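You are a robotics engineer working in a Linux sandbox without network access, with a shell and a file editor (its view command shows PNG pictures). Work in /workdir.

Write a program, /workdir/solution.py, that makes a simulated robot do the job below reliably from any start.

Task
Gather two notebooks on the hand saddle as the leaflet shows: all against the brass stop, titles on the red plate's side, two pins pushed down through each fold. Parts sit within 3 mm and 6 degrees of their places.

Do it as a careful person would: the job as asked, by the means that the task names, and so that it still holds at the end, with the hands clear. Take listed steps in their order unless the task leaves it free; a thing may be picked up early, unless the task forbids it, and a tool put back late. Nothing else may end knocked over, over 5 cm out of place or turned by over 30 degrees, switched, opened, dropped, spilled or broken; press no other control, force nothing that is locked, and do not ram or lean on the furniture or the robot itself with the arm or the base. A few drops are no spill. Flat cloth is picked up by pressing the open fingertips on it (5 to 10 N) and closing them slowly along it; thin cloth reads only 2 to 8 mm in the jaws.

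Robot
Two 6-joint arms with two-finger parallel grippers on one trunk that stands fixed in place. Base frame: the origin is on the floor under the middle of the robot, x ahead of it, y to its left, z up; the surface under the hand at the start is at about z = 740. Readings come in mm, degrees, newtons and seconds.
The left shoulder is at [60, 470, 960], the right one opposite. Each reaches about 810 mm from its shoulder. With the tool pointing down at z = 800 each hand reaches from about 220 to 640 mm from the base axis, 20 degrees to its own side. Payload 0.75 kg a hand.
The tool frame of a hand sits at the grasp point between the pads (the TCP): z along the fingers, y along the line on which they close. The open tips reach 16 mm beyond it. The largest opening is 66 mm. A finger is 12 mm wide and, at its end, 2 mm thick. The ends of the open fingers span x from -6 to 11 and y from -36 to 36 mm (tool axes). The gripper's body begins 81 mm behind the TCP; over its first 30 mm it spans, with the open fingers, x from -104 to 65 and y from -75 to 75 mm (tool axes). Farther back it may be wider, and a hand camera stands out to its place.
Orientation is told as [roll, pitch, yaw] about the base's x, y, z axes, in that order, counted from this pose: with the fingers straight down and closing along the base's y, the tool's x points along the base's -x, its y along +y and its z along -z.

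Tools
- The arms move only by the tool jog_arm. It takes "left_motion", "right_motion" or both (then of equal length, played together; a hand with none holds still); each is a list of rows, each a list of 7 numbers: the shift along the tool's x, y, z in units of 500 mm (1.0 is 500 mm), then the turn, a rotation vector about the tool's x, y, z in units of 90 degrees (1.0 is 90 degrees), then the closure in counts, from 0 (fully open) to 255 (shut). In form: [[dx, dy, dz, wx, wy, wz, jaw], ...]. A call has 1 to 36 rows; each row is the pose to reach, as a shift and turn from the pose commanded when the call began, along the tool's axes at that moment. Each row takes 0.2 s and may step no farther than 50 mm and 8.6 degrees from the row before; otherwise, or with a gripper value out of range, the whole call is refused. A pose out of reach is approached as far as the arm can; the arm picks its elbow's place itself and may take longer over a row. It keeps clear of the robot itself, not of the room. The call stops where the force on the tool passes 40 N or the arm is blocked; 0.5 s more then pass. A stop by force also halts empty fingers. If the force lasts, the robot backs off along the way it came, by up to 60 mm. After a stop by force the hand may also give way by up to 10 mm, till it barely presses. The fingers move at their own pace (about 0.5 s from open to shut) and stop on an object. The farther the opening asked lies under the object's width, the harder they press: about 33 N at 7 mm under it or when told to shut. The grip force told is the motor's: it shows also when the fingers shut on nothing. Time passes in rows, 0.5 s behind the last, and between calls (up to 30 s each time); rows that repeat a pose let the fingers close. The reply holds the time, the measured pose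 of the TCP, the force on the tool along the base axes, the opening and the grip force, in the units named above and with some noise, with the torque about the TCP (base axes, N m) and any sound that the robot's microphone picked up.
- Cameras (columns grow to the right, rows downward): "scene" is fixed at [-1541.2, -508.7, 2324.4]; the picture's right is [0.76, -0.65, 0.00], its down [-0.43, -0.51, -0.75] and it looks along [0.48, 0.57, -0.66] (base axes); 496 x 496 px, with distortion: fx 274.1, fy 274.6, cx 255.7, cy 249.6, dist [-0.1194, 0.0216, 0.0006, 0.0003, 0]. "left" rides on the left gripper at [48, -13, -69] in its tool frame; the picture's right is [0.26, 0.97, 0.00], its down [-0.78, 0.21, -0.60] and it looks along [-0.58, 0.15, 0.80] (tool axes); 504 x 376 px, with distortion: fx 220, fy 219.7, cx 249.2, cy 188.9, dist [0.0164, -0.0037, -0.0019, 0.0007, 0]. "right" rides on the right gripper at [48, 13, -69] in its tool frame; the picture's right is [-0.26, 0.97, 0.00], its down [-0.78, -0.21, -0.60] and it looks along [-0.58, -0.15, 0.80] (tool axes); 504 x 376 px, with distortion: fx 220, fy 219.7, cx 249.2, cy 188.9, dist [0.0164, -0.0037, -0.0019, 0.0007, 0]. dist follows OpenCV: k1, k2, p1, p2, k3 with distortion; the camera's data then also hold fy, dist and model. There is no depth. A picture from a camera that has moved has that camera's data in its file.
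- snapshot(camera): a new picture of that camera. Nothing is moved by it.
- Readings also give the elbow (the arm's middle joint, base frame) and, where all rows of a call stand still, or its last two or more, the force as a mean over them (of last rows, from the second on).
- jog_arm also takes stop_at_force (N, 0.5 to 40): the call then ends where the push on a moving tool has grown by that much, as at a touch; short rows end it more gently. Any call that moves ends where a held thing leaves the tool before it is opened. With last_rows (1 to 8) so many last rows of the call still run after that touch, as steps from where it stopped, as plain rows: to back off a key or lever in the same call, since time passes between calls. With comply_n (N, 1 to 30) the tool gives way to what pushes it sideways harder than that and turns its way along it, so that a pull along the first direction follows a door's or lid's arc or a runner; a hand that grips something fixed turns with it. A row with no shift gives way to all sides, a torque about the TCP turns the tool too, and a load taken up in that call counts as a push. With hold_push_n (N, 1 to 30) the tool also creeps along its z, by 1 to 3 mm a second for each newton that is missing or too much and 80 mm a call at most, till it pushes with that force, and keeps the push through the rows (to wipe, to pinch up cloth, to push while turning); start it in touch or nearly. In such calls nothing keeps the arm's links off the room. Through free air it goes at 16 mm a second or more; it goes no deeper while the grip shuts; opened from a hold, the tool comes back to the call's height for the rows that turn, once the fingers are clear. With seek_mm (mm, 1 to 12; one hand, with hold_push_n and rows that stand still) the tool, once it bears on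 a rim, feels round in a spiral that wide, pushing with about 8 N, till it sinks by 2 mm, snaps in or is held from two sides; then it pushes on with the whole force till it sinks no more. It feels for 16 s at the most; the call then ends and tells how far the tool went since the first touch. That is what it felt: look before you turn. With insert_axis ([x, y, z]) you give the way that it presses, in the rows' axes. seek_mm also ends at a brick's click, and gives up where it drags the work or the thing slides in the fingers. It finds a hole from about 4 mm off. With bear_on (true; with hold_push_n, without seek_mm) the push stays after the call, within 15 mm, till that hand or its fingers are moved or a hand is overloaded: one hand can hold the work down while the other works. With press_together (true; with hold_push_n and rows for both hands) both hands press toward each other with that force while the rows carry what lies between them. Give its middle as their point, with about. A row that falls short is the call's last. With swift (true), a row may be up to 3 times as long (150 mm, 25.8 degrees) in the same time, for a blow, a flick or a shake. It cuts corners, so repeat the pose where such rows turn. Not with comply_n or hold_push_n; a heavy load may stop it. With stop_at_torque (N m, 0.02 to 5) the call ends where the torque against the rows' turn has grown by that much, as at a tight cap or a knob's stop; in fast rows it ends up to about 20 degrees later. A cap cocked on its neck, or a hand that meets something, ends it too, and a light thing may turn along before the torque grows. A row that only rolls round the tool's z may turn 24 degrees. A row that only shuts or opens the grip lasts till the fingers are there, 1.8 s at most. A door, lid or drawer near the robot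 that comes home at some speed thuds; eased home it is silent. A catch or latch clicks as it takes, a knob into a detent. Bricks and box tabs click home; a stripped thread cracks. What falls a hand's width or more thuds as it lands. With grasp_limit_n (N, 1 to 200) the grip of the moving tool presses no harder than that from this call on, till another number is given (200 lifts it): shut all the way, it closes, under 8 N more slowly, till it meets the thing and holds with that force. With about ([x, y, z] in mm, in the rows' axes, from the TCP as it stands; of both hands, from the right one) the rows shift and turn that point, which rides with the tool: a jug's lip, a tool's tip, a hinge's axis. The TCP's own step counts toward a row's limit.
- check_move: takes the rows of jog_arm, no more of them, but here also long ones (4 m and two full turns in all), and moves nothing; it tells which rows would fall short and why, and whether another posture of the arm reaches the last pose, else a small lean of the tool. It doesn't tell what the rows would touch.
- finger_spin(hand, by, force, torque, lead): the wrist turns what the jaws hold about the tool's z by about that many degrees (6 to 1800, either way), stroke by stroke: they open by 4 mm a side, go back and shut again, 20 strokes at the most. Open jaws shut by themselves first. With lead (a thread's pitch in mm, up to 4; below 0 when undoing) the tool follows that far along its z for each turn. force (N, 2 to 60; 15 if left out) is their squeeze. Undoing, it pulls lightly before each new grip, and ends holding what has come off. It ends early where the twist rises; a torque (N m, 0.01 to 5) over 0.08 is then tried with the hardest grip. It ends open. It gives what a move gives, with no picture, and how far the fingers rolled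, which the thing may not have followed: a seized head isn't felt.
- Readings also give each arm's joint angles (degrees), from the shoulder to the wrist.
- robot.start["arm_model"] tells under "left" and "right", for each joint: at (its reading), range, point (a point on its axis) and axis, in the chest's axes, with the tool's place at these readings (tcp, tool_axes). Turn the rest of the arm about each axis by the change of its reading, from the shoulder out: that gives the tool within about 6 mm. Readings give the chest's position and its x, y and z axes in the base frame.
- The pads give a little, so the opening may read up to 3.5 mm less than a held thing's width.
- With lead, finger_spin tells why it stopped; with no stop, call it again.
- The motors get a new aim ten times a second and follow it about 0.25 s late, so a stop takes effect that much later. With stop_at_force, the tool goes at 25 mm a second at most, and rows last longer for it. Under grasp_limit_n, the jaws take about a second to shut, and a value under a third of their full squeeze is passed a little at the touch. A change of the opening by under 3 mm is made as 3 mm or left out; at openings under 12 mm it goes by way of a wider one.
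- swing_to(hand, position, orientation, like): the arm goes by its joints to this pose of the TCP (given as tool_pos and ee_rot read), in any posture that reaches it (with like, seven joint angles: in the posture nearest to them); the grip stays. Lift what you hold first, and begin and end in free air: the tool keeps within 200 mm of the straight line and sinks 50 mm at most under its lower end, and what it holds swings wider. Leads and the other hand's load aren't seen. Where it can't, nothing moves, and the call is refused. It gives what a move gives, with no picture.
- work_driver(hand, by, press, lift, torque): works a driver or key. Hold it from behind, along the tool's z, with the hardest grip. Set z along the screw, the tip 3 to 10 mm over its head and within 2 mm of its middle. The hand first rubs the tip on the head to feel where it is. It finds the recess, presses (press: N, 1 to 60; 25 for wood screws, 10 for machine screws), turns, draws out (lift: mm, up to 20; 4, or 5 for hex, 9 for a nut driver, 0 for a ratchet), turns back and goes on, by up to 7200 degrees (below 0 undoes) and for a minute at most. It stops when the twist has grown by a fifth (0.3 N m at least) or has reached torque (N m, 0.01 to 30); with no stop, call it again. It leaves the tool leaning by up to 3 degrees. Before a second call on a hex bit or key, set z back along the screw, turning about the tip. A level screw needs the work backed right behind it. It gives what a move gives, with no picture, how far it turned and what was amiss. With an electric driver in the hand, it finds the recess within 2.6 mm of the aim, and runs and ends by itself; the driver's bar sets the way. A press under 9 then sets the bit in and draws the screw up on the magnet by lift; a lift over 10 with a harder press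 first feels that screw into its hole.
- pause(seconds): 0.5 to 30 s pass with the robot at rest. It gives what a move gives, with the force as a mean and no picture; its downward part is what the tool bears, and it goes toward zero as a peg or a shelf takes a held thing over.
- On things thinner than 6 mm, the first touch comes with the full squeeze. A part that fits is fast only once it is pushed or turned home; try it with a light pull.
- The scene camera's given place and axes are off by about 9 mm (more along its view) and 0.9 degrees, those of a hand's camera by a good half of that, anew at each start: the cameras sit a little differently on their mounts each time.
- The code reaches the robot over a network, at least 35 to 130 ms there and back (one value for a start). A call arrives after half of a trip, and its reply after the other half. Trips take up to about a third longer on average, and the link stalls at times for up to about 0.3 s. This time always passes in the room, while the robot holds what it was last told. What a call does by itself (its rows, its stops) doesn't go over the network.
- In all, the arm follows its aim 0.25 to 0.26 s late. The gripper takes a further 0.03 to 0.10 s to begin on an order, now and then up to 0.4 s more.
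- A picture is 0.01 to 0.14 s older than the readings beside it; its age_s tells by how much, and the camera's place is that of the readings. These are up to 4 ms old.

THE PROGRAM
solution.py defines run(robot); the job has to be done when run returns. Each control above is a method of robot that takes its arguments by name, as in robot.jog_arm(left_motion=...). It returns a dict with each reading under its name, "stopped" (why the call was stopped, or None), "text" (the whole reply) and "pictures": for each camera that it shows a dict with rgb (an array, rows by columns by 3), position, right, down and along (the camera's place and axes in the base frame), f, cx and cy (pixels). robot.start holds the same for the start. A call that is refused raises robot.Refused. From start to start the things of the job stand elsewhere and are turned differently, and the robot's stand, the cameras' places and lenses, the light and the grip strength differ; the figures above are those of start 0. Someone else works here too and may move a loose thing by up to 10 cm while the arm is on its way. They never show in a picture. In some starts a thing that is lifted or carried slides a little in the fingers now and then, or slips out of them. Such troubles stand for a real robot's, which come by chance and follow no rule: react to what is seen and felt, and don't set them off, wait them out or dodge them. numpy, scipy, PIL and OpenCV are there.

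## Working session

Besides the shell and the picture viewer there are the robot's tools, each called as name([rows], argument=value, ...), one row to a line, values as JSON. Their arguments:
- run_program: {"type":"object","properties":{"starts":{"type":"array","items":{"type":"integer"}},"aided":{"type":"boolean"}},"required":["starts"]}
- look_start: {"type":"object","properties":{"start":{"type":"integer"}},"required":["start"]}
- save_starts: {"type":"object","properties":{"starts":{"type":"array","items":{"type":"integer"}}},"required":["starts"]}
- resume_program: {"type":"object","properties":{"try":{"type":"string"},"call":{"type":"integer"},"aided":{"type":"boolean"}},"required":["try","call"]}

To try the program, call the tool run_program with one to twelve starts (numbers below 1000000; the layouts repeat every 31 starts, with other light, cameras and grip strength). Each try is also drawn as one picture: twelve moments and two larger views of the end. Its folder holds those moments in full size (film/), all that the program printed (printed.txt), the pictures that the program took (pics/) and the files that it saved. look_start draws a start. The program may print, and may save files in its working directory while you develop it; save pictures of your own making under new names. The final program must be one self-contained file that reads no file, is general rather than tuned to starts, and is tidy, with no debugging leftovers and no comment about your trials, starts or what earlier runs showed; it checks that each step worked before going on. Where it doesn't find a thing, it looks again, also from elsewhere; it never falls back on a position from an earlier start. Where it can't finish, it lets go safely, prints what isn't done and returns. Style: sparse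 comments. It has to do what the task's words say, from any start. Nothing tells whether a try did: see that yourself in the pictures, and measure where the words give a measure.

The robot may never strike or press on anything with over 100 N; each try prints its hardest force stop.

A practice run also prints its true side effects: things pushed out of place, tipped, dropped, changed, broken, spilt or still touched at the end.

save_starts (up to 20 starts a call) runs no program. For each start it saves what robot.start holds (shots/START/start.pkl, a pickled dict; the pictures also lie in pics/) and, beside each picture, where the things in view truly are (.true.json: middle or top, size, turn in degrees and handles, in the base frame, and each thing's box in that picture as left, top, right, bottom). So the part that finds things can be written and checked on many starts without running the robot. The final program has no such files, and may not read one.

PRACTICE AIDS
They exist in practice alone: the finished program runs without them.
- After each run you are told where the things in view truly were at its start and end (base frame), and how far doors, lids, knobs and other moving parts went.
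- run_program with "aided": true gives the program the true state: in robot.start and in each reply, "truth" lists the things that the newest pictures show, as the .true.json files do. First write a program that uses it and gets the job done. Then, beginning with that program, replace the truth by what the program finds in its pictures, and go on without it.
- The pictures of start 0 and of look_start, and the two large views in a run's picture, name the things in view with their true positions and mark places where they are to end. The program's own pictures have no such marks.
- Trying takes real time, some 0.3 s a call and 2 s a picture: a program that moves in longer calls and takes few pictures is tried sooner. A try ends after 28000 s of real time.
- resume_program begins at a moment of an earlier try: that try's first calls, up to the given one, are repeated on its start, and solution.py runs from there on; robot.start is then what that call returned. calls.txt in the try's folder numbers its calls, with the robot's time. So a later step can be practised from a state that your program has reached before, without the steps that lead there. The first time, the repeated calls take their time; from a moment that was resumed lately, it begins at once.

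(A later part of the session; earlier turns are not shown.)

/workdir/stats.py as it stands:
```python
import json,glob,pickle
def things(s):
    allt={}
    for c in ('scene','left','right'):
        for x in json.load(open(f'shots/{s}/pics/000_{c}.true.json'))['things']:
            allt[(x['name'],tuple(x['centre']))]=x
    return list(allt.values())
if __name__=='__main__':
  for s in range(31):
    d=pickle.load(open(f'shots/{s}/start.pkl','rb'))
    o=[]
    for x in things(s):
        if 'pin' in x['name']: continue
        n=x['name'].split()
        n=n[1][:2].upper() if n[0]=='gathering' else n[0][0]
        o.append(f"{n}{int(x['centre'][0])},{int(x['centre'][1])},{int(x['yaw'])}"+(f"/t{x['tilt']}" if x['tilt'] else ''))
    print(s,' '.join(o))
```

```bash
cd /workdir && sed -n 340,665p src/b_vision.py; sed -n 290,310p src/e_job.py
```

```text
            return g[rows, np.clip(columns, 0, len(offsets) - 1)].sum(1) - 4 * (tries ** 2).sum(1)

        return root @ vt[:k].T @ climb(score, np.zeros(k), np.ones(k), 10, 1500)[0]

    def observe(self, view, without=()):
        """Corrects the unknowns by the things at rest in a picture."""
        self.mask_hand(view, HANDS[view.hand == "left"])
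        self.judge_light(view)
        for hand in HANDS:
            self.forget_posture(hand)
        self.fit(view, [t for t in self.things if t.tracked and t.parent not in HANDS and t not in without])

    def track(self, view, thing, spread, others=()):
        """Fits one thing that may have shifted by spread or more; a fold also at other offsets along its ridge."""
        before, start, results = self.state(), thing.local, []

        def attempt(scale, along=0.0):
            self.restore(before)
            thing.local = thing.local @ shift(along)
            self.loosen(thing, scale * np.array(spread) + (0, 0, 0, 3 * bool(along), 0, 0))
            self.fit(view, [thing])
            ends = self.end_contrast(view, thing) if thing.kind in FOLDS else 1
            merit = thing.support + 0.8 * ends - 0.04 * scale - 0.08 * bool(along)
            thing.support = min(thing.support, ends + 0.2)
            results.append((merit, self.state()))
            return thing.support > 0.85 and ends > 0.9

        if not attempt(1) and not attempt(3) and thing.kind in FOLDS:
            self.restore(results[0][1])
            fitted = (inv(start) @ thing.local)[0, 3]
            self.aim(view)
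            others = [fitted + self.overshoot(view, thing), *others]
        for along in others:
            if abs(along) > 3:
                attempt(1, along)
        self.restore(max(results, key=lambda result: result[0])[1])
        self.aim(view)
        note("OVERSHOOT", (inv(start) @ thing.local)[0, 3]) if np.argmax([r[0] for r in results]) > 1 else 0

    def end_contrast(self, view, fold):
        """How far the two sides of a fold's fitted ends differ; those of a printed line do not."""
        marks = self.outline(view, [fold])
        ends = np.abs(marks.tangents @ self.frame(fold)[:3, 0]) < 0.5
        if not ends.any():
            return 0.85
        points = marks.points[ends]
        sides = view.profile(view.image, view.project(points), view.normals(points, marks.tangents[ends]), np.array([-4.5, 4.5]))
        return (ramp(np.linalg.norm(sides[:, 0] - sides[:, 1], axis=1), 8, 30).sum() + 3.4) / (ends.sum() + 4)

    def overshoot(self, view, fold):
        """How far along the ridge a fold's colour ends from its fitted ends."""
        frame, offsets, merit = self.frame(fold), np.arange(-66, 67, 2.0), 0
        eye = apply(inv(frame), view.camera[:3, 3])
        for end in (-1, 1):
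            rim = leaf_points([end * FOLD_LENGTH / 2], np.arange(4, 84, 6))
            rim = rim[np.sign(rim[:, 1]) * eye[1] + (eye[2] - FOLD_HEIGHT) * SLOPE > 8]
            points = apply(frame, rim + offsets[:, None, None] * (1, 0, 0))
            seen = self.visible(view, points.reshape(-1, 3), [fold]).reshape(points.shape[:2])
            shown = np.where(seen, view.at(view.colour(fold.colour), view.project(points)), np.nan)
            merit += end * np.nansum([np.roll(shown, k, 0) - np.roll(shown, -k, 0) for k in (1, 2, 3)], (0, 2))[3:-3]
        return offsets[3 + merit.argmax()] * (merit.max() > 3)

    def state(self):
        return dict(self.errors), self.cov.copy(), [dict(vars(thing)) for thing in self.things]

    def restore(self, state):
        self.errors, self.cov = dict(state[0]), state[1].copy()
        for thing, values in zip(self.things, state[2]):
            vars(thing).update(values)

    def fit(self, view, things):
        arms = {hand: self.tool_jacobian(hand) for hand in HANDS}
        x, cov = np.zeros(len(self.cov)), self.cov
        for thing in things:
            thing.support, thing.samples = 0.0, 0
        for limit in (None, 7, 4, 2.5, 2):
            self.aim(view)
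            marks = self.outline(view, things)
            if len(marks.points) < 6:
                break
            pixels, normals = view.project(marks.points), view.normals(marks.points, marks.tangents)
            jac, depth = self.jacobian(view, things, marks.owner, marks.points, normals, arms)
            doubt = np.sqrt(((jac @ self.cov) * jac).sum(1))
            if limit is None:
                if np.percentile(doubt, 90) > 1.8:
                    x = self.coarse_step(view, pixels, normals, jac, marks)
                    self.nudge(x)
                continue
            reach = np.clip(3 * doubt, 2, limit)
            offset, weight = view.find_edges(pixels, normals, reach, marks)
            noise = 0.3 ** 2 + (0.2 * view.f / depth) ** 2
            wanted, new = offset + jac @ x, x
            for k in range(6):
                miss = wanted - jac @ new
                w = weight * marks.share / noise / (1 + miss ** 2 / np.maximum(noise * 1.5, (reach / (2 + k)) ** 2)) ** 2
                gain = np.eye(len(x)) + self.cov @ (jac.T @ (jac * w[:, None]))
                new = np.linalg.solve(gain, self.cov @ (jac.T @ (w * wanted)))
            cov = np.linalg.solve(gain, self.cov)
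            self.nudge(new - x)
            x = new
            good = (weight > 0.2) & (np.abs(wanted - jac @ x) < 0.4 + 1.2 * np.sqrt(noise))
            for number, thing in enumerate(things):
                own = marks.owner == number
                thing.samples, thing.support = own.sum(), good[own].sum() / max(own.sum(), 1)
                thing.shaft_seen = good[own & marks.shaft].sum()
        self.cov = (cov + cov.T) / 2
        self.aim(view)

    def forget_posture(self, hand):
        q, rest = self.readings[hand], self.index[hand][21:]
        keep = 0.97 * np.exp(-np.abs(q - self.seen_at.get(hand, q)).max() / 25)
        self.seen_at[hand] = q
        self.errors[hand] = self.errors[hand] * np.r_[np.ones(21), np.full(6, keep)]
        self.cov[rest] *= keep
        self.cov[:, rest] *= keep
        self.cov[rest, rest] += (1 - keep ** 2) * self.ARM_SPREAD[21:] ** 2

    def judge_light(self, view):
        points = apply(self.frame(self.things[0]), grid(np.arange(-405, 406, 15), np.arange(-145, 146, 15), [0]))
        tones = view.at(view.tone, view.project(points[self.visible(view, points)]))
        tones = tones[wooden(tones)]
        if len(tones) > 40:
            self.wood[view.hand] = np.r_[np.median(tones[:, :2], 0), np.percentile(tones[:, 2], 60)]
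        view.wood, view.maps = self.wood.get(view.hand, np.array([10.0, -21, 528])), {}

    def colour_share(self, view, thing, points, colour):
        """Mean suitability of the visible ones among a thing's points, and their share."""
        points = apply(self.frame(thing), points)
        seen = points[self.visible(view, points)]
        return (view.at(view.colour(colour), view.project(seen)).mean() if len(seen) else 0.0), len(seen) / len(points)

    def judge_facing(self, view, thing):
        """Adds to the evidence that the title or the red plate lies on the thing's -y side."""
        if thing.kind == "saddle":
            points, normal, colour = grid(np.arange(-138, -55, 4), (-44, -48, -52), [12.7]), (0, 0, 1), "plate"
        else:
            points, normal, colour = leaf_points(np.arange(35, 57, 3), np.arange(18, 54, 5)), (0, -0.94, 0.34), "label"
            points = points[points[:, 1] < 0] - (0, 0.5, 0)
        for sign, side in ((1, np.eye(4)), (-1, turn(2, 180))):
            sight = apply(inv(self.frame(thing) @ side), view.camera[:3, 3]) - points.mean(0)
            clarity = min(max(unit(sight) @ normal - 0.15, 0) * 600 / np.linalg.norm(sight), 1)
            shown, share = self.colour_share(view, thing, apply(side, points), colour)
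            thing.facing += sign * clarity * share * np.clip((shown - 0.3) / 0.3, -0.7, 1)


# ---------------------------------------------------------------- finding things

def leaf_points(xs, depths):
    """Points on both outer faces of a fold, by their depth under the ridge."""
    g = grid(xs, (-1, 1), depths)
    return np.c_[g[:, 0], g[:, 1] * (1.1 + g[:, 2] * SLOPE), FOLD_HEIGHT - g[:, 2]]


def template(kind, colour):
    """Groups of points with the colour that they should show and their weight."""
    if kind == "saddle":
        g = grid((-145, -100, -55, 55, 100, 145), (-1, 1), (15, 60, 100))
        stop = grid([0], (-1, 1), (8, 35, 60, 85, 110))
        rim = np.r_[grid(np.linspace(-150, 150, 9), [0], [RIDGE_Z]), grid(np.linspace(-150, 150, 7), (-55, 55), [5]),
                    grid((-165, 165), (-35, 0, 35), [5])]
        return [(np.c_[g[:, 0], g[:, 1] * g[:, 2] * SLOPE, RIDGE_Z - g[:, 2]], "steel", 0.6),
                (np.c_[stop[:, 0], stop[:, 1] * (2 + stop[:, 2] * SLOPE), 144 - stop[:, 2]], "brass", 0.8),
                (rim, "edge", 0.6)]
    if kind == "pin":
        head = np.array([(0, 0, -2), (0, 0, -8), (0, 0, -14), (4, 0, -8), (-4, 0, -8), (0, 4, -8), (0, -4, -8)], float)
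        return [(head, "red", 1.6), (np.c_[ring(24, 6), np.full(6, -8)], "red", -0.6)]
    rim = np.r_[leaf_points((-70, 70), (15, 43, 70)), leaf_points((-50, -17, 17, 50), [FOLD_HEIGHT]),
                grid((-50, -17, 17, 50), [0], [FOLD_HEIGHT])]
    beyond = np.r_[leaf_points((-84, 84), (10, 45, 80)), grid((-50, 0, 50), [0], [FOLD_HEIGHT + 22])]
    return [(leaf_points((-64, -32, 0, 32, 64), (7, 43, 79)), colour, 1.3), (rim, "edge", 0.7), (beyond, colour, -0.5)]


def rests(tries, z):
    """Rotations and positions for rows of x, y, yaw and, if given, roll, pitch and rise."""
    full = np.pad(tries, ((0, 0), (0, 6 - tries.shape[1])))
    return Rotation.from_euler("ZYX", full[:, [2, 4, 3]], degrees=True).as_matrix(), np.c_[full[:, :2], z + full[:, 5]]


def match(views, groups, rots, places):
    total = 0
    for points, colour, weight in groups:
        world = (points @ rots.transpose(0, 2, 1) + places[:, None]).astype(np.float32)
        seen, shown = 0, 0
        for view in views:
            pixels = view.project(world, view.camera.astype(np.float32))
            clear = view.at(view.clear, pixels)
            seen, shown = seen + clear.sum(1), shown + (clear * view.at(view.colour(colour), pixels)).sum(1)
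        total = total + weight * shown / (seen + 0.25 * len(points))
    return total


def refine(views, groups, first, z, spread, tilts):
    """Score and pose of the best match near a first guess of x, y and yaw."""
    def score(tries):
        return match(views, groups, *rests(tries, z))

    best, top = climb(score, first, (spread, spread, 6), 5, 200)
    if tilts:
        tilted, higher = climb(score, np.r_[best, 0, 0, -2], (5, 5, 3, 7, 4, 3), 9, 300)
        best, top = (tilted, higher) if higher > top + 0.06 else (best, top)
    rots, places = rests(best[None], z)
    return top, pose(rots[0], places[0])


def search(views, kind, colour, centre, count, z=BOARD_Z):
    """Likely poses of a thing round the board's centre, each with its score (about 1.5 when right)."""
    groups = template(kind, colour)
    step, apart = (5, 25) if kind == "pin" else (12, 55)
    spots = grid(*[np.arange(c - e, c + e + 1, step) for c, e in zip(centre, (290, 560))])
    probe = {"pin": groups[:1], "saddle": groups[1:2]}.get(kind, [(grid([0], [0], (25, 50, 75)), colour, 1)])
    merit = match(views, probe, *rests(np.c_[spots, np.zeros(len(spots))], z))
    spots = spots[np.argsort(-merit)[:220 * count]]
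    yaws = [0] if kind == "pin" else np.arange(0, 180, 12)
    tries = np.c_[np.repeat(spots, len(yaws), 0), np.tile(yaws, len(spots))]
    merit, found = match(views, groups, *rests(tries, z)), []
    for _ in range(count + 2):
        first = tries[merit.argmax()]
        merit[np.linalg.norm(tries[:, :2] - first[:2], axis=1) < apart] = -9
        found.append(refine(views, groups, first, z, 0.6 * step, kind in FOLDS))
    return found


def stray_heads(views, centre, count):
    """Scores and poses of pin heads at any height."""
    groups, found = template("pin", "red"), []
    for z in np.arange(TABLE_Z + 14, BOARD_Z + 215, 14):
        for top, m in distinct(search(views, "pin", "red", centre, count, z), 18):
            if top > 0.5:
                place, top = climb(lambda tries: match(views, groups, np.eye(3)[None], tries), m[:3, 3], np.full(3, 5.0), 5, 150)
                found.append((top, shift(*place)))
    return found


def pin_poses(views, head):
    """The likeliest poses of a pin whose head is at about this place."""
    shaft = grid([0], [0], np.linspace(3 - PIN_LENGTH, -PIN_HEAD - 4, 10))
    groups = [(points + (0, 0, PIN_HEAD / 2), colour, weight) for points, colour, weight in (
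        (np.concatenate([np.c_[ring(5, 6), np.full(6, z)] for z in (-1.5, 1.5 - PIN_HEAD)]), "red", 1.5),
        (np.concatenate([np.c_[ring(11, 6), np.full(6, z)] for z in (3, -3 - PIN_HEAD)]), "red", -1),
        (shaft, "line", 1.5))]

    def frames(tries):
        return Rotation.from_euler("ZY", tries[:, 3:], degrees=True).as_matrix(), tries[:, :3]

    def score(tries):
        return match(views, groups, *frames(tries))

    ways = grid(np.arange(0, 360, 4), np.arange(3, 92, 4))
    head = climb(lambda tries: score(np.c_[tries, np.zeros((len(tries), 2))]), head, np.full(3, 4.0), 6, 300)[0]
    tries = np.c_[np.tile(head, (len(ways), 1)), ways]
    merit, axes, poses = score(tries), frames(tries)[0][:, :, 2], []
    for _ in range(4):
        first = merit.argmax()
        merit[axes @ axes[first] > 0.9] = -9
        best, top = climb(score, tries[first], (1.5, 1.5, 1.5, 3, 3), 7, 300)
        poses.append((top, pose(frames(best[None])[0][0], best[:3]) @ shift(z=PIN_HEAD / 2)))
    return sorted(poses, key=lambda item: -item[0])


def distinct(found, apart):
    kept = []
    for top, m in sorted(found, key=lambda item: -item[0]):
        if all(np.linalg.norm(m[:2, 3] - other[:2, 3]) > apart for _, other in kept):
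            kept.append((top, m))
    return kept


def wooden(tones):
    return (tones[..., 0] > -4) & (tones[..., 0] < 26) & (tones[..., 1] > -40) & (tones[..., 1] < -6) & (tones[..., 2] > 450)


def board_border(view, hue):
    """Rays through the pixels where bright wood of this hue meets the green table."""
    red, blue, light = np.moveaxis(view.tone, -1, 0)
    wood = wooden(view.tone) & (np.abs(red - hue[0]) < 7) & (blue - hue[1] < 6.5) & (blue - hue[1] > -12)
    table = (red < -9) & (red > -36) & (blue > -32) & (blue < -4) & (light > 370)
    wood, table = (cv2.dilate(light * cv2.erode((m & (view.clear > 0)).astype(np.uint8), np.ones((5, 5))), np.ones((9, 9)))
                   for m in (wood, table))
    pixels = np.argwhere((table > 0) & (wood > table + 15) & (view.clear > 0))[::12, ::-1]
    return unit(np.c_[pixels - view.centre, np.full(len(pixels), view.f)])


def find_board(scene, views):
    """The board's pose; also sets a first guess of the joint zeros."""
    hues = {}
    for hand in HANDS:
        tones = np.concatenate([view.tone[wooden(view.tone) & (view.clear > 0)] for view in views if view.hand == hand])
        expect(len(tones) > 1000, "the board is not in sight")
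        hues[hand] = np.median(tones[tones[:, 2] > np.median(tones[:, 2])], 0)
    borders = [board_border(view, hues[view.hand]) for view in views]
    outward = np.array([(1, 0, 0), (0, 1, 0), (-1, 0, 0), (0, -1, 0)], float)
    half = np.array([420.0, 160, 420, 160])

    def misses(x):
        for k, hand in enumerate(HANDS):
            scene.errors[hand][:6] = x[3 + 6 * k:9 + 6 * k]
        back, parts = inv(standing(*x[:3])), []
        for view, rays in zip(views, borders):
            scene.aim(view)
            camera = back @ view.camera
            eye, rays = camera[:3, 3], rays @ camera[:3, :3].T
            ground = eye + rays * (eye[2] / np.maximum(-rays[:, 2:], 0.1))
            side = (ground @ outward.T - half).argmax(1)
            edge = outward * half[:, None] - np.outer(outward @ eye > half, (0, 0, BOARD_Z - TABLE_Z))
            planes = unit(np.cross(edge - eye, np.cross(outward, (0, 0, 1))))
            parts.append(view.f * (rays * planes[side]).sum(1))
        return np.concatenate(parts)

    def cost(x, scale):
        m = misses(x) / scale
        return np.r_[m / np.sqrt(1 + m ** 2), 1.5 * x[3:] / np.tile(scene.ARM_SPREAD[:6], 2)]

    best = None
    for place in ((470, 20), (540, 90), (430, -50)):
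        x = np.r_[place, -90, np.zeros(12)]
        for scale in (40, 15, 6, 3):
            fit = least_squares(cost, x, args=(scale,), x_scale=np.r_[8, 8, np.ones(13)], max_nfev=12)
            x = fit.x
        best = fit if best is None or fit.cost < best.cost else best
        if np.mean(np.abs(misses(best.x)) < 4) > 0.8:
            break
    return standing(*best.x[:3])

        def tool(gap, height):
            rot = slant @ fold.local[:3, :3]
            rot = Rotation.from_rotvec(np.cross(rot[:, 0], planned[:3, 0])).as_matrix() @ rot
            ridge = pose(rot, top + (half * (gap - wide), 0, height))
            return self.scene.frame(self.saddle) @ ridge @ shift(z=-FOLD_HEIGHT) @ inv(fold.local)

        arm.travel(tool(max(wide, 22), hover))
        self.watch_fold(arm, fold)
        self.confirm_saddle(arm)
        arm.go(tool(max(wide, 14), hover / 2), 0.5)
        self.watch_fold(arm, fold)
        steps = ((wide, 16), (wide, 1)) if wide > 10 else ((5, 22), (-1, 14), (-1.5, 1))
        for number, (gap, height) in enumerate(steps):
            if arm.holds and number:
                self.look(arm, fold, FOLD_SLIDE)
                check("held", self, fold)
            if arm.holds:
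                arm.go(tool(gap, height), 0.25, free=False)
        self.release(arm, shift(half * np.clip(self.gap(fold, half), 0.5, 60)) @ self.seat(fold, half), self.saddle)
        self.leave(arm, fold, half)
```

```bash
cd /workdir && cat dev/build.py dev/s.py dev/n.sh dev/x1.py dev/ed.py; ls dev runs | head -100
```

```text
# python3 dev/build.py [log.pkl N] [extra.py]: dev build; python3 dev/build.py final: clean build
import sys,glob,re,os
def source(): return ''.join(open(f).read() for f in sorted(glob.glob('/workdir/src/*.py')))
def dev(replay=None,extra=''): return source()+extra+open('/workdir/dev/tail.py').read()+f"REPLAY={replay!r}\n"
if __name__=='__main__':
    a=sys.argv[1:]
    if a==['final']: s=re.sub(r'(?m)^ *(note|check)\(.*\n','',source())
    else:
        extra=open(a.pop()).read() if a and a[-1].endswith('.py') else ''
        s=dev((os.path.abspath(a[0]),int(a[1])) if a else None,extra)
    open('/workdir/solution.py','w').write(s); compile(s,'s','exec')
# digest: python3 dev/s.py RUN... ; one line per run
import sys,re,numpy as np,glob
def vec(s,k):
    m=re.search(k+r'\[([^]]*)\]',s); return np.array(m.group(1).split(),float) if m else None
def digest(run,limit=1300):
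    o=[]; first=None; last=None
    for l in open(f'runs/{run}/notes.txt'):
        m=re.match(r'\[(\d+)\] (.*)',l)
        if not m:
            if 'Error' in l: o.append(l.strip())
            continue
        n,t=m.groups(); w=t.split()
        if w[0]=='plan': o.append(f"|{n} {w[1][0]}{w[4][0].upper()}{'*' if w[7]=='SPINE' else ''}{float(w[5]):.0f}{'' if w[6]=='True' else '>'}"); first=None
        elif t.startswith('pin plan'): o.append(f"|{n} P{w[3][0].upper()}{float(w[4]):.0f}"); first=None
        elif t.startswith('slide plan'): o.append('s')
        elif w[0]=='pinch': o.append('.')
        elif w[0]=='held' and vec(t,'hand') is not None:
            h=vec(t,'hand')
            if first is not None and np.linalg.norm(h-first)>2.5: o.append(f" ~{np.linalg.norm(h-first):.0f}")
            first=h
        elif w[0]=='left':
            e,r=vec(t,'est'),vec(t,'true')
            if r is not None and (np.abs(e-r).max()>1.8 or 75.5<abs(r[0])<95): o.append(f"({abs(e[0])-74:.1f}/{abs(r[0])-74:.1f})")
            elif r is None and 75<abs(e[0])<95: o.append(f"({abs(e[0])-74:.1f})")
        elif w[0]=='TROUBLE': o.append(f" !{n} "+' '.join(x for x in w[1:] if x!='the')+'!')
        elif w[0]=='STOPPED': o.append(f" {'LEFT' if 'left the tool' in t else 'STOP'}{n}")
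        elif w[0]=='OVERSHOOT': o.append(f' ov{float(w[1]):.0f}')
        elif w[0] in('MISS','ASTRAY','REFUSED'): o.append(' '+w[0])
        elif w[0]=='survey' and int(n)>20: o.append('$')
        elif w[0]=='passage': o.append(f" pass{float(w[1]):.0f}")
        elif w[0]=='cpu': o.append(f" END{n} cpu{w[1]}")
    s=''.join(o); return s if len(s)<limit else s[:limit]+'...'
if __name__=='__main__':
    for a in sys.argv[1:]:
        for d in sorted(glob.glob(f'runs/{a}*'),key=lambda d:int(d.split('start')[1])) if '_' not in a else ['runs/'+a]:
            r=d[5:]; print(r,digest(r),'::',open(d+'/printed.txt').read().strip().replace('\n',' / ')[-200:])
#!/bin/bash
# compact notes: n.sh run from to
awk -F'[][]' -v a=${2:-0} -v b=${3:-99999} '{k=$2+0} k>=a&&k<=b' runs/$1/notes.txt | sed -E 's/\[ +/[/g; s/ +/ /g; s/([0-9])\.0([] ])/\1\2/g' | cut -c1-${4:-160}

DRAGS=PINCHES._replace(holds=PINCHES.takes)
def _slide(self, fold, half):
    scene, seat = self.scene, self.seat(fold, half)
    if len(REC.log) < len(REC.old): raise EndOfLog
    def show(tag):
        T=REC.truth; S=[x for x in T if x['name'].endswith('saddle')][0]; B=inv(standing(*S['centre'][:2],S['yaw']))
        print(len(REC.log),tag,f'est{self.gap(fold,half):.1f}',S['centre'][:2],S['yaw'],[round(abs(apply(B,x['centre'])[0])-74) for x in T if 'folded' in x['name'] and x['centre'][2]>820])
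    for n in range(3):
        try: _new_slide(self,fold,half)
        except Trouble as e: print('T',e)
        show('in')
        rows = grid([35], (16,-16), (20,-20), (1, -1), (1, -1))
        ps=np.array([shift(offset, 0, FOLD_HEIGHT - PINCH_DEPTH) @ turn(0, across) @ turn(1, along * way) @ turn(2, 90 - 90 * side) @ DOWN @ shift(*-TIP + (4.9 * side * way, 0, 0)) for along, across, offset, way, side in rows])
        G=Grasps(ps,ps,np.zeros(len(ps)),36,0)
        plan = self.plan = Planner(scene, fold).carry(scene.frame(fold), [(0, scene.frame(self.saddle) @ seat)], G, WORST)
        arm = self.take_over(plan.hand)
        self.approach(arm, fold, plan)
        arm.trim(raised(scene.frame(fold) @ plan.grasp, -9), tolerance=(1.5, 1.5, 2.5))
        arm.grip(0, 4)
        arm.go(pose(pos=half * 30 * scene.frame(self.saddle)[:3, 0]) @ arm.tool, 0.15, free=False)
        arm.grip(FOLD_OPENING)
        scene.put(fold, shift(half * 29) @ seat, (0, 0, 0, 5, 0, 0), self.saddle)
        self.leave(arm, fold, half); show('out')
    raise EndOfLog
_new_slide=Job.slide
Job.slide=_slide
import re
def sub(path, a, b, count=1):
    s=open(path).read()
    assert a in s, (path, a[:60])
    open(path,'w').write(s.replace(a,b,count))
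def cut(path, a, z, b):
    s=open(path).read(); i=s.index(a); j=s.index(z,i) if z else len(s)
    open(path,'w').write(s[:i]+b+s[j:])
dev:
ba0.py
ba1.py
base.py
boxcal.py
build.py
col.py
col2.py
dr.py
e1.py
e10.py
e11.py
e12.py
e2.py
e3.py
e4.py
e5.py
e6.py
e7.py
e8.py
e9.py
ed.py
fing.py
fing2.py
fit0.py
fr.py
g1.py
g2.py
g3.py
g4.py
g5.py
g6.py
g7.py
g8.py
g9.py
hv.py
k1.py
k2.py
mont.py
n.sh
ov0.py
p1.py
rp.py
s.py
s.sh
show.py
sv.py
t1.py
t2.py
t3.py
t4.py
t5.py
t6.py
tail.py
x1.py

runs:
002_start1
004_start0
005_start1
006_start1
007_start0
007_start1
008_start0
009_start12
009_start13
009_start14
009_start18
009_start26
009_start3
009_start4
009_start5
010_start0
011_start0
012_start0
013_start0
014_start0
015_start0
016_start0
017_start0
018_start0
019_start0
020_start1
020_start2
020_start3
020_start4
020_start7
020_start8
021_start2
022_start2
023_start2
024_start2
024_start3
024_start4
025_start4
026_start2
026_start4
027_start2
027_start4
028_start1
```

View /workdir/start0/pics/000_right.png

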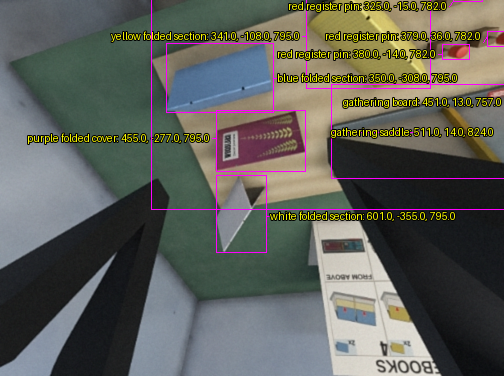

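```bash
cd /workdir && cat dev/tail.py; cat dev/t2.py; python3 stats.py | head -40
```

```text
# ---- dev harness
import pickle, os, sys, traceback, time
np.set_printoptions(suppress=True,precision=1,linewidth=200,floatmode='fixed')
REC=None
np.set_printoptions(legacy='1.25')
def odd(job,thing):
    o=[f'{t.colour}{t.support:.2f}/{t.samples}' for t in job.scene.things if t is not thing and t.tracked and t.parent not in HANDS and t.samples>=20 and t.support<.45]
    return ['odd']+o if o else []
def note(*a):
    if not a: return
    if REC is None or REC.r is None: print(f"[{len(REC.log) if REC else ''}]",*a)
    elif len(REC.log)>=len(REC.old):
        with open('notes.txt','a') as f: print(f"[{len(REC.log)}]",*a,file=f)
def describe(g):
    if g is None: return ''
    z=-g[:3,2]; return f"along{np.degrees(np.arcsin(z[0])):.0f} across{np.degrees(np.arctan2(z[1],z[2])):.0f} off{apply(g,TIP)[0]:.0f} cam{np.sign(g[0,0]):+.0f}"
def true_thing(thing,sc):
    c=apply(sc.frame(thing),(0,0,{'saddle':72,'pin':-30,'board':5}.get(thing.kind,43)))
    L=[x for x in REC.truth if x['name'].endswith(thing.kind) and (thing.kind in('saddle','board') or thing.colour in x['name'])]
    return min(L,key=lambda x:np.linalg.norm(x['centre']-c)) if L else None
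def check(tag,job,thing):
    sc=job.scene; S=sc.frame(job.saddle); m=inv(S)@sc.frame(thing); k={'pin':-30}.get(thing.kind,43)
    o=f"{tag} {thing.colour} sup{thing.support:.2f}/{thing.samples} S{job.saddle.support:.2f}/{job.saddle.samples} est{apply(m,(0,0,k))} rpy{(Rotation.from_matrix(m[:3,:3]).as_euler('xyz',degrees=True)+90)%180-90}"
    t,s=true_thing(thing,sc),true_thing(job.saddle,sc)
    if t and s:
        yaw=s['yaw']+180*(np.cos(np.radians(s['yaw']-heading(S)))<0)
        o+=f" true{apply(inv(standing(*s['centre'][:2],yaw)),t['centre'])} y{(t['yaw']-yaw+90)%180-90:.0f} t{t['tilt']}"
    if t and thing.parent in HANDS: o+=f" hand{apply(inv(sc.tool(thing.parent)),t['centre'])}"
    for h in HANDS:
        if job.arms[h].held: o+=f" F{job.arms[h].force} o{job.arms[h].opening}"
    note(o)
    if HOOK: HOOK(tag,job,thing)
HOOK=globals().get('HOOK')
def verdict(T):
    S=[x for x in T if x['name'].endswith('saddle')]
    if not S: return 'no saddle'
    B=inv(standing(*S[0]['centre'][:2],S[0]['yaw'])); good=0; bad=[]
    for x in T:
        c=apply(B,x['centre']); n=x['name']; dy=(x.get('yaw',0)-S[0]['yaw']+180)%360-180
        if n.endswith('register pin'): e=min(np.linalg.norm(c-(a,0,127)) for a in(-109,-39,39,109)); a=x['tilt']
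        elif 'folded' in n:
            z=dict(white=84,yellow=88,blue=92).get(n.split()[0],96); xs=dict(teal=[-74],purple=[74]).get(n.split()[0],[-74,74])
            e=min(np.linalg.norm(c-(a,0,z)) for a in xs); a=max(x['tilt'],abs(dy if z==96 else (dy+90)%180-90))
        else: continue
        if e<2.4 and a<5: good+=1
        else: bad.append(f"{n.split()[0]}{c.round().astype(int)}a{a:.0f}")
    return f"GOOD {good} bad {' '.join(bad[:4])}"
def _pack(r):
    r=dict(r)
    if r.get('pictures'): r['pictures']={k:dict(v,rgb=cv2.imencode('.png',np.asarray(v['rgb']))[1]) for k,v in r['pictures'].items()}
    return r
def _unpack(r):
    r=dict(r)
    if r.get('pictures'): r['pictures']={k:dict(v,rgb=cv2.imdecode(v['rgb'],1)) for k,v in r['pictures'].items()}
    return r
class EndOfLog(BaseException): pass
class Recorder:
    def __init__(s,robot,old=None,n=None):
        s.r=robot; s.log=[]; s.old=old['log'][:n] if old else []; s.truth=[]
        s.start=_unpack(old['start']) if old else robot.start
        s.Refused=robot.Refused if robot else type('Refused',(Exception,),{})
    def __getattr__(s,name):
        def call(**kw):
            def is_trim(n,kw):
                r=kw.get('left_motion') or kw.get('right_motion'); return n=='jog_arm' and len(r) in(2,4) and np.allclose(r[0],r[1])
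            def key(n,kw):
                r=kw.get('left_motion') or kw.get('right_motion')
                return (n,kw.get('camera')) if not r else ('left_motion' in kw,is_trim(n,kw),r[0][6],'grasp_limit_n' in kw)
            k=len(s.log); j=k
            while j<len(s.old) and key(*s.old[j][:2])!=key(name,kw) and s.old[j][0]!='snapshot' and not(is_trim(name,kw)): j+=1
            if j<len(s.old) and key(*s.old[j][:2])==key(name,kw) or j==len(s.old): s.log+=s.old[k:j]; k=j
            if k<len(s.old) and name=='jog_arm' and key(*s.old[k][:2])!=key(name,kw):
                return [e[2] for e in s.log if e[0]!='snapshot' and not isinstance(e[2],str)][-1]
            if k<len(s.old):
                if s.old[k][0]!=name: print('DIVERGED at',k,s.old[k][0],name); raise EndOfLog
                s.log.append(s.old[k]); r=s.old[k][2]
                if isinstance(r,str): raise s.Refused(r)
                r=_unpack(r)
            else:
                if s.r is None: raise EndOfLog
                try: r=getattr(s.r,name)(**kw)
                except s.Refused as e: s.log.append((name,kw,str(e))); note('REFUSED',name,e); raise
                s.log.append((name,kw,_pack(r)))
            if r.get('stopped'): note('STOPPED',r['stopped'])
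            if r.get('truth') and name=='snapshot':
                t=r['truth']; s.truth=t['things'] if isinstance(t,dict) else t
            return r
        return call
_follow=Arm.follow
def _fo(self,*a,**k):
    if REC.old and len(REC.log)>=len(REC.old) and not getattr(self,'live',0):
        self.live=1; self.bias=np.zeros(6); self.settle()
    return _follow(self,*a,**k)
Arm.follow=_fo
_run=run
def run(robot):
    global REC
    REC=Recorder(robot,*((pickle.load(open(REPLAY[0],'rb')),REPLAY[1]) if REPLAY else ()))
    t0=time.process_time()
    try: _run(REC)
    except EndOfLog: pass
    except Exception as e:
        note(traceback.format_exc()); print('EXC',len(REC.log),repr(e))
    finally:
        if robot and 'truth' in robot.start: REC.old=[]; REC.snapshot(camera='scene'); print(verdict(REC.truth))
        note('cpu',round(time.process_time()-t0))
        if robot: pickle.dump(dict(start=_pack(REC.start),log=REC.log),open('log.pkl','wb'))
def truerr(job,pin):
    sc=job.scene; t,s=true_thing(pin,sc),true_thing(job.saddle,sc)
    if not(t and s): return ''
    S=sc.frame(job.saddle); yaw=s['yaw']+180*(np.cos(np.radians(s['yaw']-heading(S)))<0); m=inv(S)@sc.frame(pin)
    return f"err{apply(m,(0,0,-30))-apply(inv(standing(*s['centre'][:2],yaw)),t['centre'])} tilt{np.degrees(np.arccos(m[2,2])):.0f}/{t['tilt']}"
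# planner on true layouts
import sys,time; sys.path[:0]=['.','dev']
import build; exec(build.dev())
from stats import things as truth
def load(s):
    sc=Scene(STOCK); th=list(truth(s))
    for t in sc.things:
        x=[x for x in th if x['name'].endswith(t.kind) and (t.kind in('board','saddle') or t.colour in x['name'])]
        if not x: continue
        x=x[0]; th.remove(x)
        t.local=standing(*x['centre'][:2],x['yaw'],812 if t.kind=='pin' else 752)
        if t.kind=='pin': t.block=t.local
        if t.kind in FOLDS and x['tilt']>5:
            B=sc.things[0].local; c=shift(*x['centre'])@turn(2,x['yaw']); foot=grid((-70,70),(-32,32),[0])
            def err(m):
                p=apply(m,foot); on=(np.abs(apply(inv(B),p)[:,:2])<(420,160)).all(1); return np.abs(p[:,2]-np.where(on,752,740)).sum()
            t.local=min([c@turn(2,a)@turn(0,x['tilt'])@turn(2,-a)@shift(z=-43) for a in range(0,360,10)],key=err)
    job=Job.__new__(Job); job.scene=sc; job.saddle=sc.things[1]; job.stacks={-1:[],1:[]}
    return sc,job
def note(*a): pass
def transit(sc,fold,p,direct):
    start=raised(sc.frame(fold)@p.grasp,48); goal=raised(p.tool,752+47+HOVER-p.goal[2,3] if direct else 30)
    pts=np.concatenate([BODY,finger_points(2),apply(inv(p.goal)@p.tool,[(0,0,0)])*0,apply(inv(p.tool)@p.goal,FOLD_RIM)])
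    other=HANDS[p.hand=='left']; ob=Obstacles(sc.solids([fold])+arm_solids(other,parking(other)))
    path=np.array(passage(p.hand,start,goal,pts,ob)); F=path@inv(p.tool)@p.goal
    tilt=np.degrees(np.arccos(min(F[:,2,2].min(),1))); h=F[:,2,3].max()-752; room=min(ob.distance(apply(m,pts)) for m in path)
    return (f"[t{tilt:.0f}]" if tilt>12 else '')+(f"[h{h:.0f}]" if h>190 else '')+(f"[r{room:.0f}]" if room<4 else '')+(f"[n{len(path)}]" if len(path)>75 else '')
if __name__=='__main__':
  for s in map(int,sys.argv[1:]) if sys.argv[1:] else range(31):
    t0=time.time(); sc,job=load(s); o=[]; S=sc.frame(job.saddle)
    for layer,colours in enumerate(LAYERS):
        lh=1 if S[1,0]>0 else -1
        for half in (lh,-lh)[::1 if layer%2 else -1]:
            folds=sorted([t for t in sc.things if t.colour==colours[half>0] and t.parent is None],key=lambda t:-t.local[1,3]*half*lh)
            if len(folds)==2 and job.effort(folds,half)>20: folds=min(folds,folds[::-1],key=lambda order:job.effort(order,half))
            fold=folds[0]; txt=fold.colour[0]
            for _ in range(4):
                p,direct=job.route(fold,half)
                if not p.hand: txt+='FAIL'; break
                txt+=f"{p.hand[0].upper()}{'' if p.grasps is LEAVES else '*'}{p.cost:.0f}"+transit(sc,fold,p,direct)
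                if direct:
                    m=inv(S)@p.goal; gap=abs(m[0,3])-74; roll=np.degrees(np.arcsin(m[1,2]))
                    if abs(roll)>1: txt+=f"(r{abs(roll):.0f})"
                    if gap>10:
                        seat=S@shift(half*74,0,SEAT_HEIGHTS[layer]); q=Planner(sc,fold).carry(S@shift(half*gap)@inv(S)@seat,[(0,seat)],DRAGS,WORST); txt+=f"s{q.cost:.0f}" if q.cost>4 else ''
                    break
                txt+=f">{np.linalg.norm((p.goal-fold.local)[:3,3]):.0f}>"; fold.local=p.goal
            sc.put(fold,shift(half*74,0,SEAT_HEIGHTS[layer]),np.ones(6),job.saddle); o.append(txt); job.stacks[half].append(fold)
    print(s,' '.join(o),f"{time.time()-t0:.0f}s",flush=True)
0 SA511,14,-89 w342,332,-89 w601,-355,-39 y341,-108,42 y594,333,75 b447,303,-89 b350,-308,-89 t344,162,-89 p455,-277,-89 BO451,13,-89
1 SA541,4,105 w312,288,-80 w603,-272,71/t11 y286,-140,-92/t11 y613,280,70/t11 b441,286,-90 b323,-347,-54 t344,112,9 p441,-312,88 BO440,-4,-90
2 SA522,53,-85 w330,357,-85 w591,-233,-85 y370,-111,-85 y526,378,88 b437,336,-85 b409,-350,95 t351,164,-179 p496,-216,-99 BO462,47,-85
3 SA505,-41,-92 w343,345,-83 w609,-333,114/t11 y357,-183,-20 y615,313,-77/t11 b470,301,59 b331,-356,-92 t371,89,69 p437,-329,-92 BO445,-40,-92
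4 SA497,-80,-85 w342,315,-90 w615,-347,178/t9 y325,-162,-135 y595,343,49 b448,335,113 b340,-325,-90 t370,141,-90 p461,-340,-74 BO446,-5,-90
5 SA578,67,118 w374,365,-88 w623,-238,-92 y383,-79,85 y646,410,-82/t11 b504,438,101 b361,-316,-70 t333,169,-97/t11 p513,-349,-60 BO488,48,-88
6 SA599,48,-102 w416,346,-91 w633,-271,-124 y402,-69,169 y628,352,-86 b520,315,-91 b427,-329,-96 t405,125,-14 p515,-265,-91 BO518,25,-91
7 SA509,23,-92 w353,393,99 w616,-261,-20/t8 y339,-120,-92 y610,363,-24 b461,315,-92 b321,-361,-93 t367,168,-12 p436,-304,91 BO450,25,-92
8 SA560,42,-90 w395,362,-90 w649,-304,155 y395,-108,-90 y641,305,90/t11 b500,332,-90 b370,-325,114 t395,192,-90 p493,-214,73 BO500,42,-90
9 SA538,-16,-70 w346,304,-91 w589,-259,178 y336,-166,-91 y574,338,-142 b450,272,-91 b329,-365,-114 t302,134,102 p457,-331,-88 BO444,-18,-91
10 SA549,0,-91 w376,323,-108 w634,-295,-85/t11 y370,-143,23 y641,350,-137 b500,311,-75 b371,-352,-96 t400,135,43 p482,-288,-91 BO489,2,-91
11 SA559,39,72 w346,364,-91 w565,-273,78 y340,-106,-91 y565,309,126 b450,333,-91 b322,-315,-119 t334,205,102 p456,-251,86 BO447,43,-91
12 SA511,60,-89 w328,403,135 w576,-210,18 y351,-68,-153 y579,435,178 b556,322,-17 b336,-331,-79 t331,249,-155 p455,-231,-89 BO451,59,-89
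13 SA490,19,100 w291,376,-94/t11 w581,-369,-178 y336,-141,-90 y566,256,174 b514,385,-10 b418,-373,-2 t312,208,91 p483,-240,89 BO442,9,-90
14 SA646,137,-96 w456,427,-91 w674,-274,-49 y451,-43,-91 y679,430,-95 b561,396,-91 b431,-268,121 t450,235,-71 p555,-184,-91 BO558,106,-91
15 SA543,41,-109 w321,342,-90 w590,-347,-165 y354,-108,119 y583,382,-162 b427,313,-90 b321,-387,-93 t335,143,141 p430,-267,-90 BO428,23,-90
16 SA500,7,-92 w344,331,-92 w602,-234,86/t11 y331,-139,-92 y616,267,-80/t11 b488,347,-123 b311,-399,57 t325,148,-16 p453,-333,65 BO440,8,-92
17 SA596,67,-87 w314,261,-81/t11 w602,-293,-102 y367,-144,-176 y595,411,7 b456,351,99 b359,-317,112 t460,186,-98 p489,-261,-87 BO475,29,-87
18 SA568,19,118 w386,357,-91 w634,-251,79/t11 y378,-113,-91 y625,304,58 b490,325,-91 b375,-283,-91 t369,191,-100 p476,-367,87 BO486,35,-91
19 SA487,82,94 w325,402,-65 w617,-273,54/t9 y328,-75,-100 y553,333,-91 b448,334,-91 b315,-247,64 t358,170,-104 p470,-328,75 BO444,44,-91
20 SA501,8,-92 w350,335,-92 w571,-374,-16 y330,-135,-92 y569,375,-68 b453,300,-92 b303,-370,105 t320,153,-80 p429,-279,-92 BO441,11,-92
21 SA527,-24,-93 w358,305,51 w605,-253,173 y354,-166,-93 y581,311,-85 b481,268,-93 b363,-329,78 t369,134,-93 p533,-393,-123 BO467,-21,-93
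22 SA511,68,-89 w334,435,-92 w589,-226,-48 y332,-82,68 y590,366,-157 b434,446,83 b361,-275,76 t349,207,107 p456,-223,-89 BO451,67,-89
23 SA567,68,-86 w338,384,89/t11 w609,-179,-86 y413,-93,-86 y633,312,-155 b516,439,-23 b425,-263,-86 t376,196,141 p528,-225,-86 BO507,64,-86
24 SA545,62,66 w317,384,80 w608,-295,-131 y357,-124,-103 y586,354,-103 b444,332,-88 b370,-257,-173 t320,186,117 p477,-380,-80 BO462,23,-87
25 SA509,48,-88 w333,362,-88 w604,-313,43 y329,-123,-84 y607,418,117/t11 b481,438,-83 b356,-278,-88 t339,192,-88 p460,-244,-88 BO449,46,-88
26 SA547,-29,80 w382,378,125 w616,-322,-168 y352,-119,111 y628,288,1 b548,400,160 b381,-312,-91 t388,158,-91 p487,-284,-91 BO491,6,-91
27 SA518,49,-94 w365,331,-100 w545,-243,-94 y333,-83,-160 y606,327,110 b477,342,-94 b333,-260,-94 t380,180,179 p440,-236,-94 BO458,53,-94
28 SA501,-20,-90 w335,347,78 w566,-312,159 y352,-119,172 y620,286,-51/t8 b441,270,-90 b336,-340,-90 t333,99,-127 p441,-310,-90 BO441,-20,-90
29 SA519,15,-88 w342,328,-88 w589,-315,106 y367,-134,-167 y620,365,-14/t8 b433,346,98 b371,-362,-105 t338,137,-1 p471,-277,-88 BO460,13,-88
30 SA522,12,-91 w352,419,82 w593,-316,-54 y340,-120,-105 y590,245,-179 b468,303,-91 b327,-319,-99 t331,158,64 p447,-255,95 BO462,14,-91
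```

```bash
cd /workdir && python3 dev/build.py runs/036_start6/log.pkl 42 dev/x1.py && dev/n.sh 036_start6 25 46 200
```

```text
[25] pick white sup0.93/85 S0.67/9 est[304.2 98.3 43.5] rpy[-1 0.3 -21.8] true[305 99.6 43] y-22 t0
[29] leaf 0.3
[32] odd purple0.07/29
[32] held white sup0.90/77 S0.37/19 est[305.1 96.9 91.3] rpy[-2 1.2 -21.6] true[306.4 97.8 91] y-21 t1 hand[76 14.3 34.7] F[1.4 0.1 -4] o0.3
[34] held white sup0.90/78 S0.89/47 est[106.9 0.1 189.2] rpy[-1.5 0.8 0.1] true[107.8 2.5 190] y0 t0 hand[75.8 15.5 32.8] F[-11.7 -5.9 -1.6] o0.3
[34] saddle 47 0.89
[36] held white sup0.92/77 S0.79/43 est[106.3 3.2 140.9] rpy[-1.6 0.1 -0] true[107.4 4.4 142] y0 t1 hand[75.6 14.3 32.8] F[1.3 -0.2 2.5] o0.3
[38] held white sup0.90/77 S0.90/41 est[105.4 3.2 108.5] rpy[-1.9 -0.2 -0] true[106.2 5.2 109] y0 t1 hand[75.7 15.3 33.2] F[1.6 0.4 2.4] o0.3
[42] left white sup0.91/46 S0.93/71 est[100 -0.1 84] rpy[-0.1 0.1 -0] true[100.2 -0.2 84] y0 t0
[42] slide plan white section right 0.6 along-40 across-0 off-16 cam+1
[44] pick white sup1.00/43 S0.89/148 est[97.5 0.2 83.9] rpy[-0 0.1 0.1] true[98.1 0.4 84] y0 t0
[46] pick white sup1.00/60 S0.87/126 est[95.2 0.1 83.5] rpy[0 -0.1 0] true[95.1 -0.2 84] y0 t0
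```

resume_program(try="036_start6", call=42, aided=true)

```text
start 6: the program ran to its end; ended at 198 s after 83 calls; force stops 1, the hardest at 40 N; side effects: none; picture: runs/039_start6/film.png
truly, at the start (base frame, mm): gathering saddle middle [599.0, 48.0, 824.0], turned -102.0 degrees; white folded section middle [416.0, 346.0, 795.0], turned -91.0 degrees; white folded section middle [633.0, -271.0, 795.0], turned -124.0 degrees; yellow folded section middle [402.0, -69.0, 795.0], turned 169.0 degrees; yellow folded section middle [628.0, 352.0, 795.0], turned -86.0 degrees; blue folded section middle [520.0, 315.0, 795.0], turned -91.0 degrees; blue folded section middle [427.0, -329.0, 795.0], turned -96.0 degrees; teal folded cover middle [405.0, 125.0, 795.0], turned -14.0 degrees; purple folded cover middle [515.0, -265.0, 795.0], turned -91.0 degrees; red register pin middle [392.0, 50.0, 782.0], turned -90.0 degrees; red register pin middle [391.0, 0.0, 782.0], turned -90.0 degrees; red register pin middle [447.0, 49.0, 782.0], turned -90.0 degrees; red register pin middle [446.0, -1.0, 782.0], turned -90.0 degrees; gathering board middle [518.0, 25.0, 757.0], turned -91.0 degrees
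truly, at the end (base frame, mm): gathering saddle middle [599.0, 49.0, 824.0], turned -102.0 degrees; white folded section middle [416.0, 346.0, 795.0], turned -91.0 degrees; white folded section middle [584.0, -25.0, 836.0], turned -102.0 degrees; yellow folded section middle [402.0, -69.0, 795.0], turned 169.0 degrees; yellow folded section middle [628.0, 353.0, 795.0], turned -86.0 degrees; blue folded section middle [521.0, 315.0, 795.0], turned -91.0 degrees; blue folded section middle [427.0, -328.0, 795.0], turned -96.0 degrees; teal folded cover middle [405.0, 125.0, 795.0], turned -14.0 degrees; purple folded cover middle [515.0, -265.0, 795.0], turned -91.0 degrees; red register pin middle [392.0, 50.0, 782.0], turned -90.0 degrees; red register pin middle [391.0, 0.0, 782.0], turned -90.0 degrees; red register pin middle [447.0, 49.0, 782.0], turned -90.0 degrees; red register pin middle [446.0, -1.0, 782.0], turned -90.0 degrees; gathering board middle [518.0, 25.0, 757.0], turned -91.0 degrees; gathering leaflet middle [862.0, 68.0, 873.0], turned -84.0 degrees
61 in est0.9 [599.0, 48.0] -102.0 [1]
75 out est16.1 [599.0, 48.0] -102.0 [15]
86 in est0.2 [599.0, 48.0] -102.0 [1]
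100 out est4.5 [599.0, 48.0] -102.0 [4]
112 in est-0.4 [599.0, 49.0] -102.0 [1]
124 out est25.1 [599.0, 49.0] -102.0 [2]
GOOD 1 bad white[-252 -241   43]a11 yellow[ 156 -168   43]a89 yellow[-303  -35   43]a16 blue[-244 -132   43]a11
```

```bash
cd /workdir && dev/n.sh 039_start6 40 130 220
```

```text
[42] left white sup0.93/46 S0.93/71 est[99.9 -0 84] rpy[-0.1 0 -0] true[100.2 -0.2 84] y0 t0
[42] slide plan white section right 0 along-13 across31 off-73 cam+1
[45] pick white sup0.97/38 S0.67/9 est[98 0.1 84] rpy[0.1 0 -0] true[99.2 -0.4 84] y0 t0
[47] pick white sup0.98/66 S0.89/18 est[98 0.1 84] rpy[0.2 -0 -0] true[99.2 -0.4 84] y0 t0
[49] pick white sup1.00/63 S1.00/13 est[91 0 84] rpy[0 0 -0] true[91 -0.1 84] y0 t0
[53] pick white sup1.00/29 S0.91/35 est[75.2 0.1 84] rpy[0.1 0 0] true[75.5 0.7 84] y0 t0
[53] pushed 2.3 z-0.4/-2.3 short 2.2 gap 1.2
[55] pick white sup0.98/50 S0.96/51 est[75.4 0.1 84] rpy[0.1 0 0] true[75.7 -0.3 84] y0 t0
[60] pick white sup1.00/30 S0.89/35 est[74.9 0.1 84] rpy[0.1 0 0] true[74.5 0.5 84] y0 t0
[60] pushed 2.3 z0.6/-0.3 short 4.1 gap 0.9
[63] pick white sup1.00/33 S0.76/105 est[75 0.2 84] rpy[-0 0 -0] true[74.5 0.5 84] y0 t0
[65] pick white sup1.00/41 S0.86/91 est[75.1 0.2 84] rpy[-0 0 0] true[74.5 0.5 84] y0 t0
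[75] left white sup1.00/33 S0.82/102 est[90.1 0 84] rpy[-0 -0 -0] true[88.8 0.5 84] y0 t0
[75] slide plan white section right 0 along-13 across31 off-73 cam+1
[77] pick white sup0.91/35 S1.00/17 est[89.3 0 84] rpy[-0 -0 -0] true[88.8 0.5 84] y0 t0
[79] pick white sup0.98/65 S0.87/30 est[89.4 0 84] rpy[0 -0 -0] true[88.8 0.5 84] y0 t0
[85] pick white sup1.00/32 S0.94/36 est[74.2 0 84] rpy[0 0 0] true[74.5 0.5 84] y0 t0
[85] pushed 2.3 z0.2/-0.9 short 2.4 gap 0.2
[88] pick white sup1.00/33 S0.75/103 est[75.2 0.1 84] rpy[-0 0 -0] true[74.5 0.5 84] y0 t0
[90] pick white sup1.00/43 S0.85/91 est[75.4 0 84] rpy[-0 0 -0] true[74.5 0.5 84] y0 t0
[96] STOPPED stopped in row 4 (right hand): the held thing left the tool; the commanded pose is now the measured one
[100] left white sup1.00/36 S0.84/116 est[78.5 0 84.1] rpy[-0 0 0] true[77.7 0.2 84] y0 t0
[100] slide plan white section right 0 along-13 across31 off-73 cam+1
[102] pick white sup1.00/34 S0.97/36 est[77.7 0.1 84.1] rpy[-0 0 0] true[77.7 0.2 84] y0 t0
[104] pick white sup0.98/55 S0.96/57 est[77.6 0.1 84.1] rpy[0 0 0] true[77.7 0.2 84] y0 t0
[108] STOPPED stopped in row 7 (right hand): the force on the tool passed its limit at 40 N (the readings are from after the stop); the commanded pose is now the measured one
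[111] pick white sup1.00/35 S0.95/38 est[73.6 0.1 84] rpy[0.1 0 0] true[74.5 0.5 84] y0 t0
[111] pushed 2.3 z0.6/-1.1 short 3.3 gap -0.4
[114] pick white sup1.00/33 S0.78/100 est[74.7 0 84] rpy[-0 0 0] true[74.5 0.5 84] y0 t0
[116] pick white sup1.00/42 S0.86/92 est[74.9 0 84] rpy[-0 0 -0] true[74.5 0.5 84] y0 t0
[120] STOPPED stopped in row 7 (right hand): the held thing left the tool; the commanded pose is now the measured one
[124] left white sup0.97/30 S0.86/112 est[99.1 -0.1 84] rpy[-0.1 0 0] true[75.5 0.7 84] y0 t0
[125] cpu 13
```

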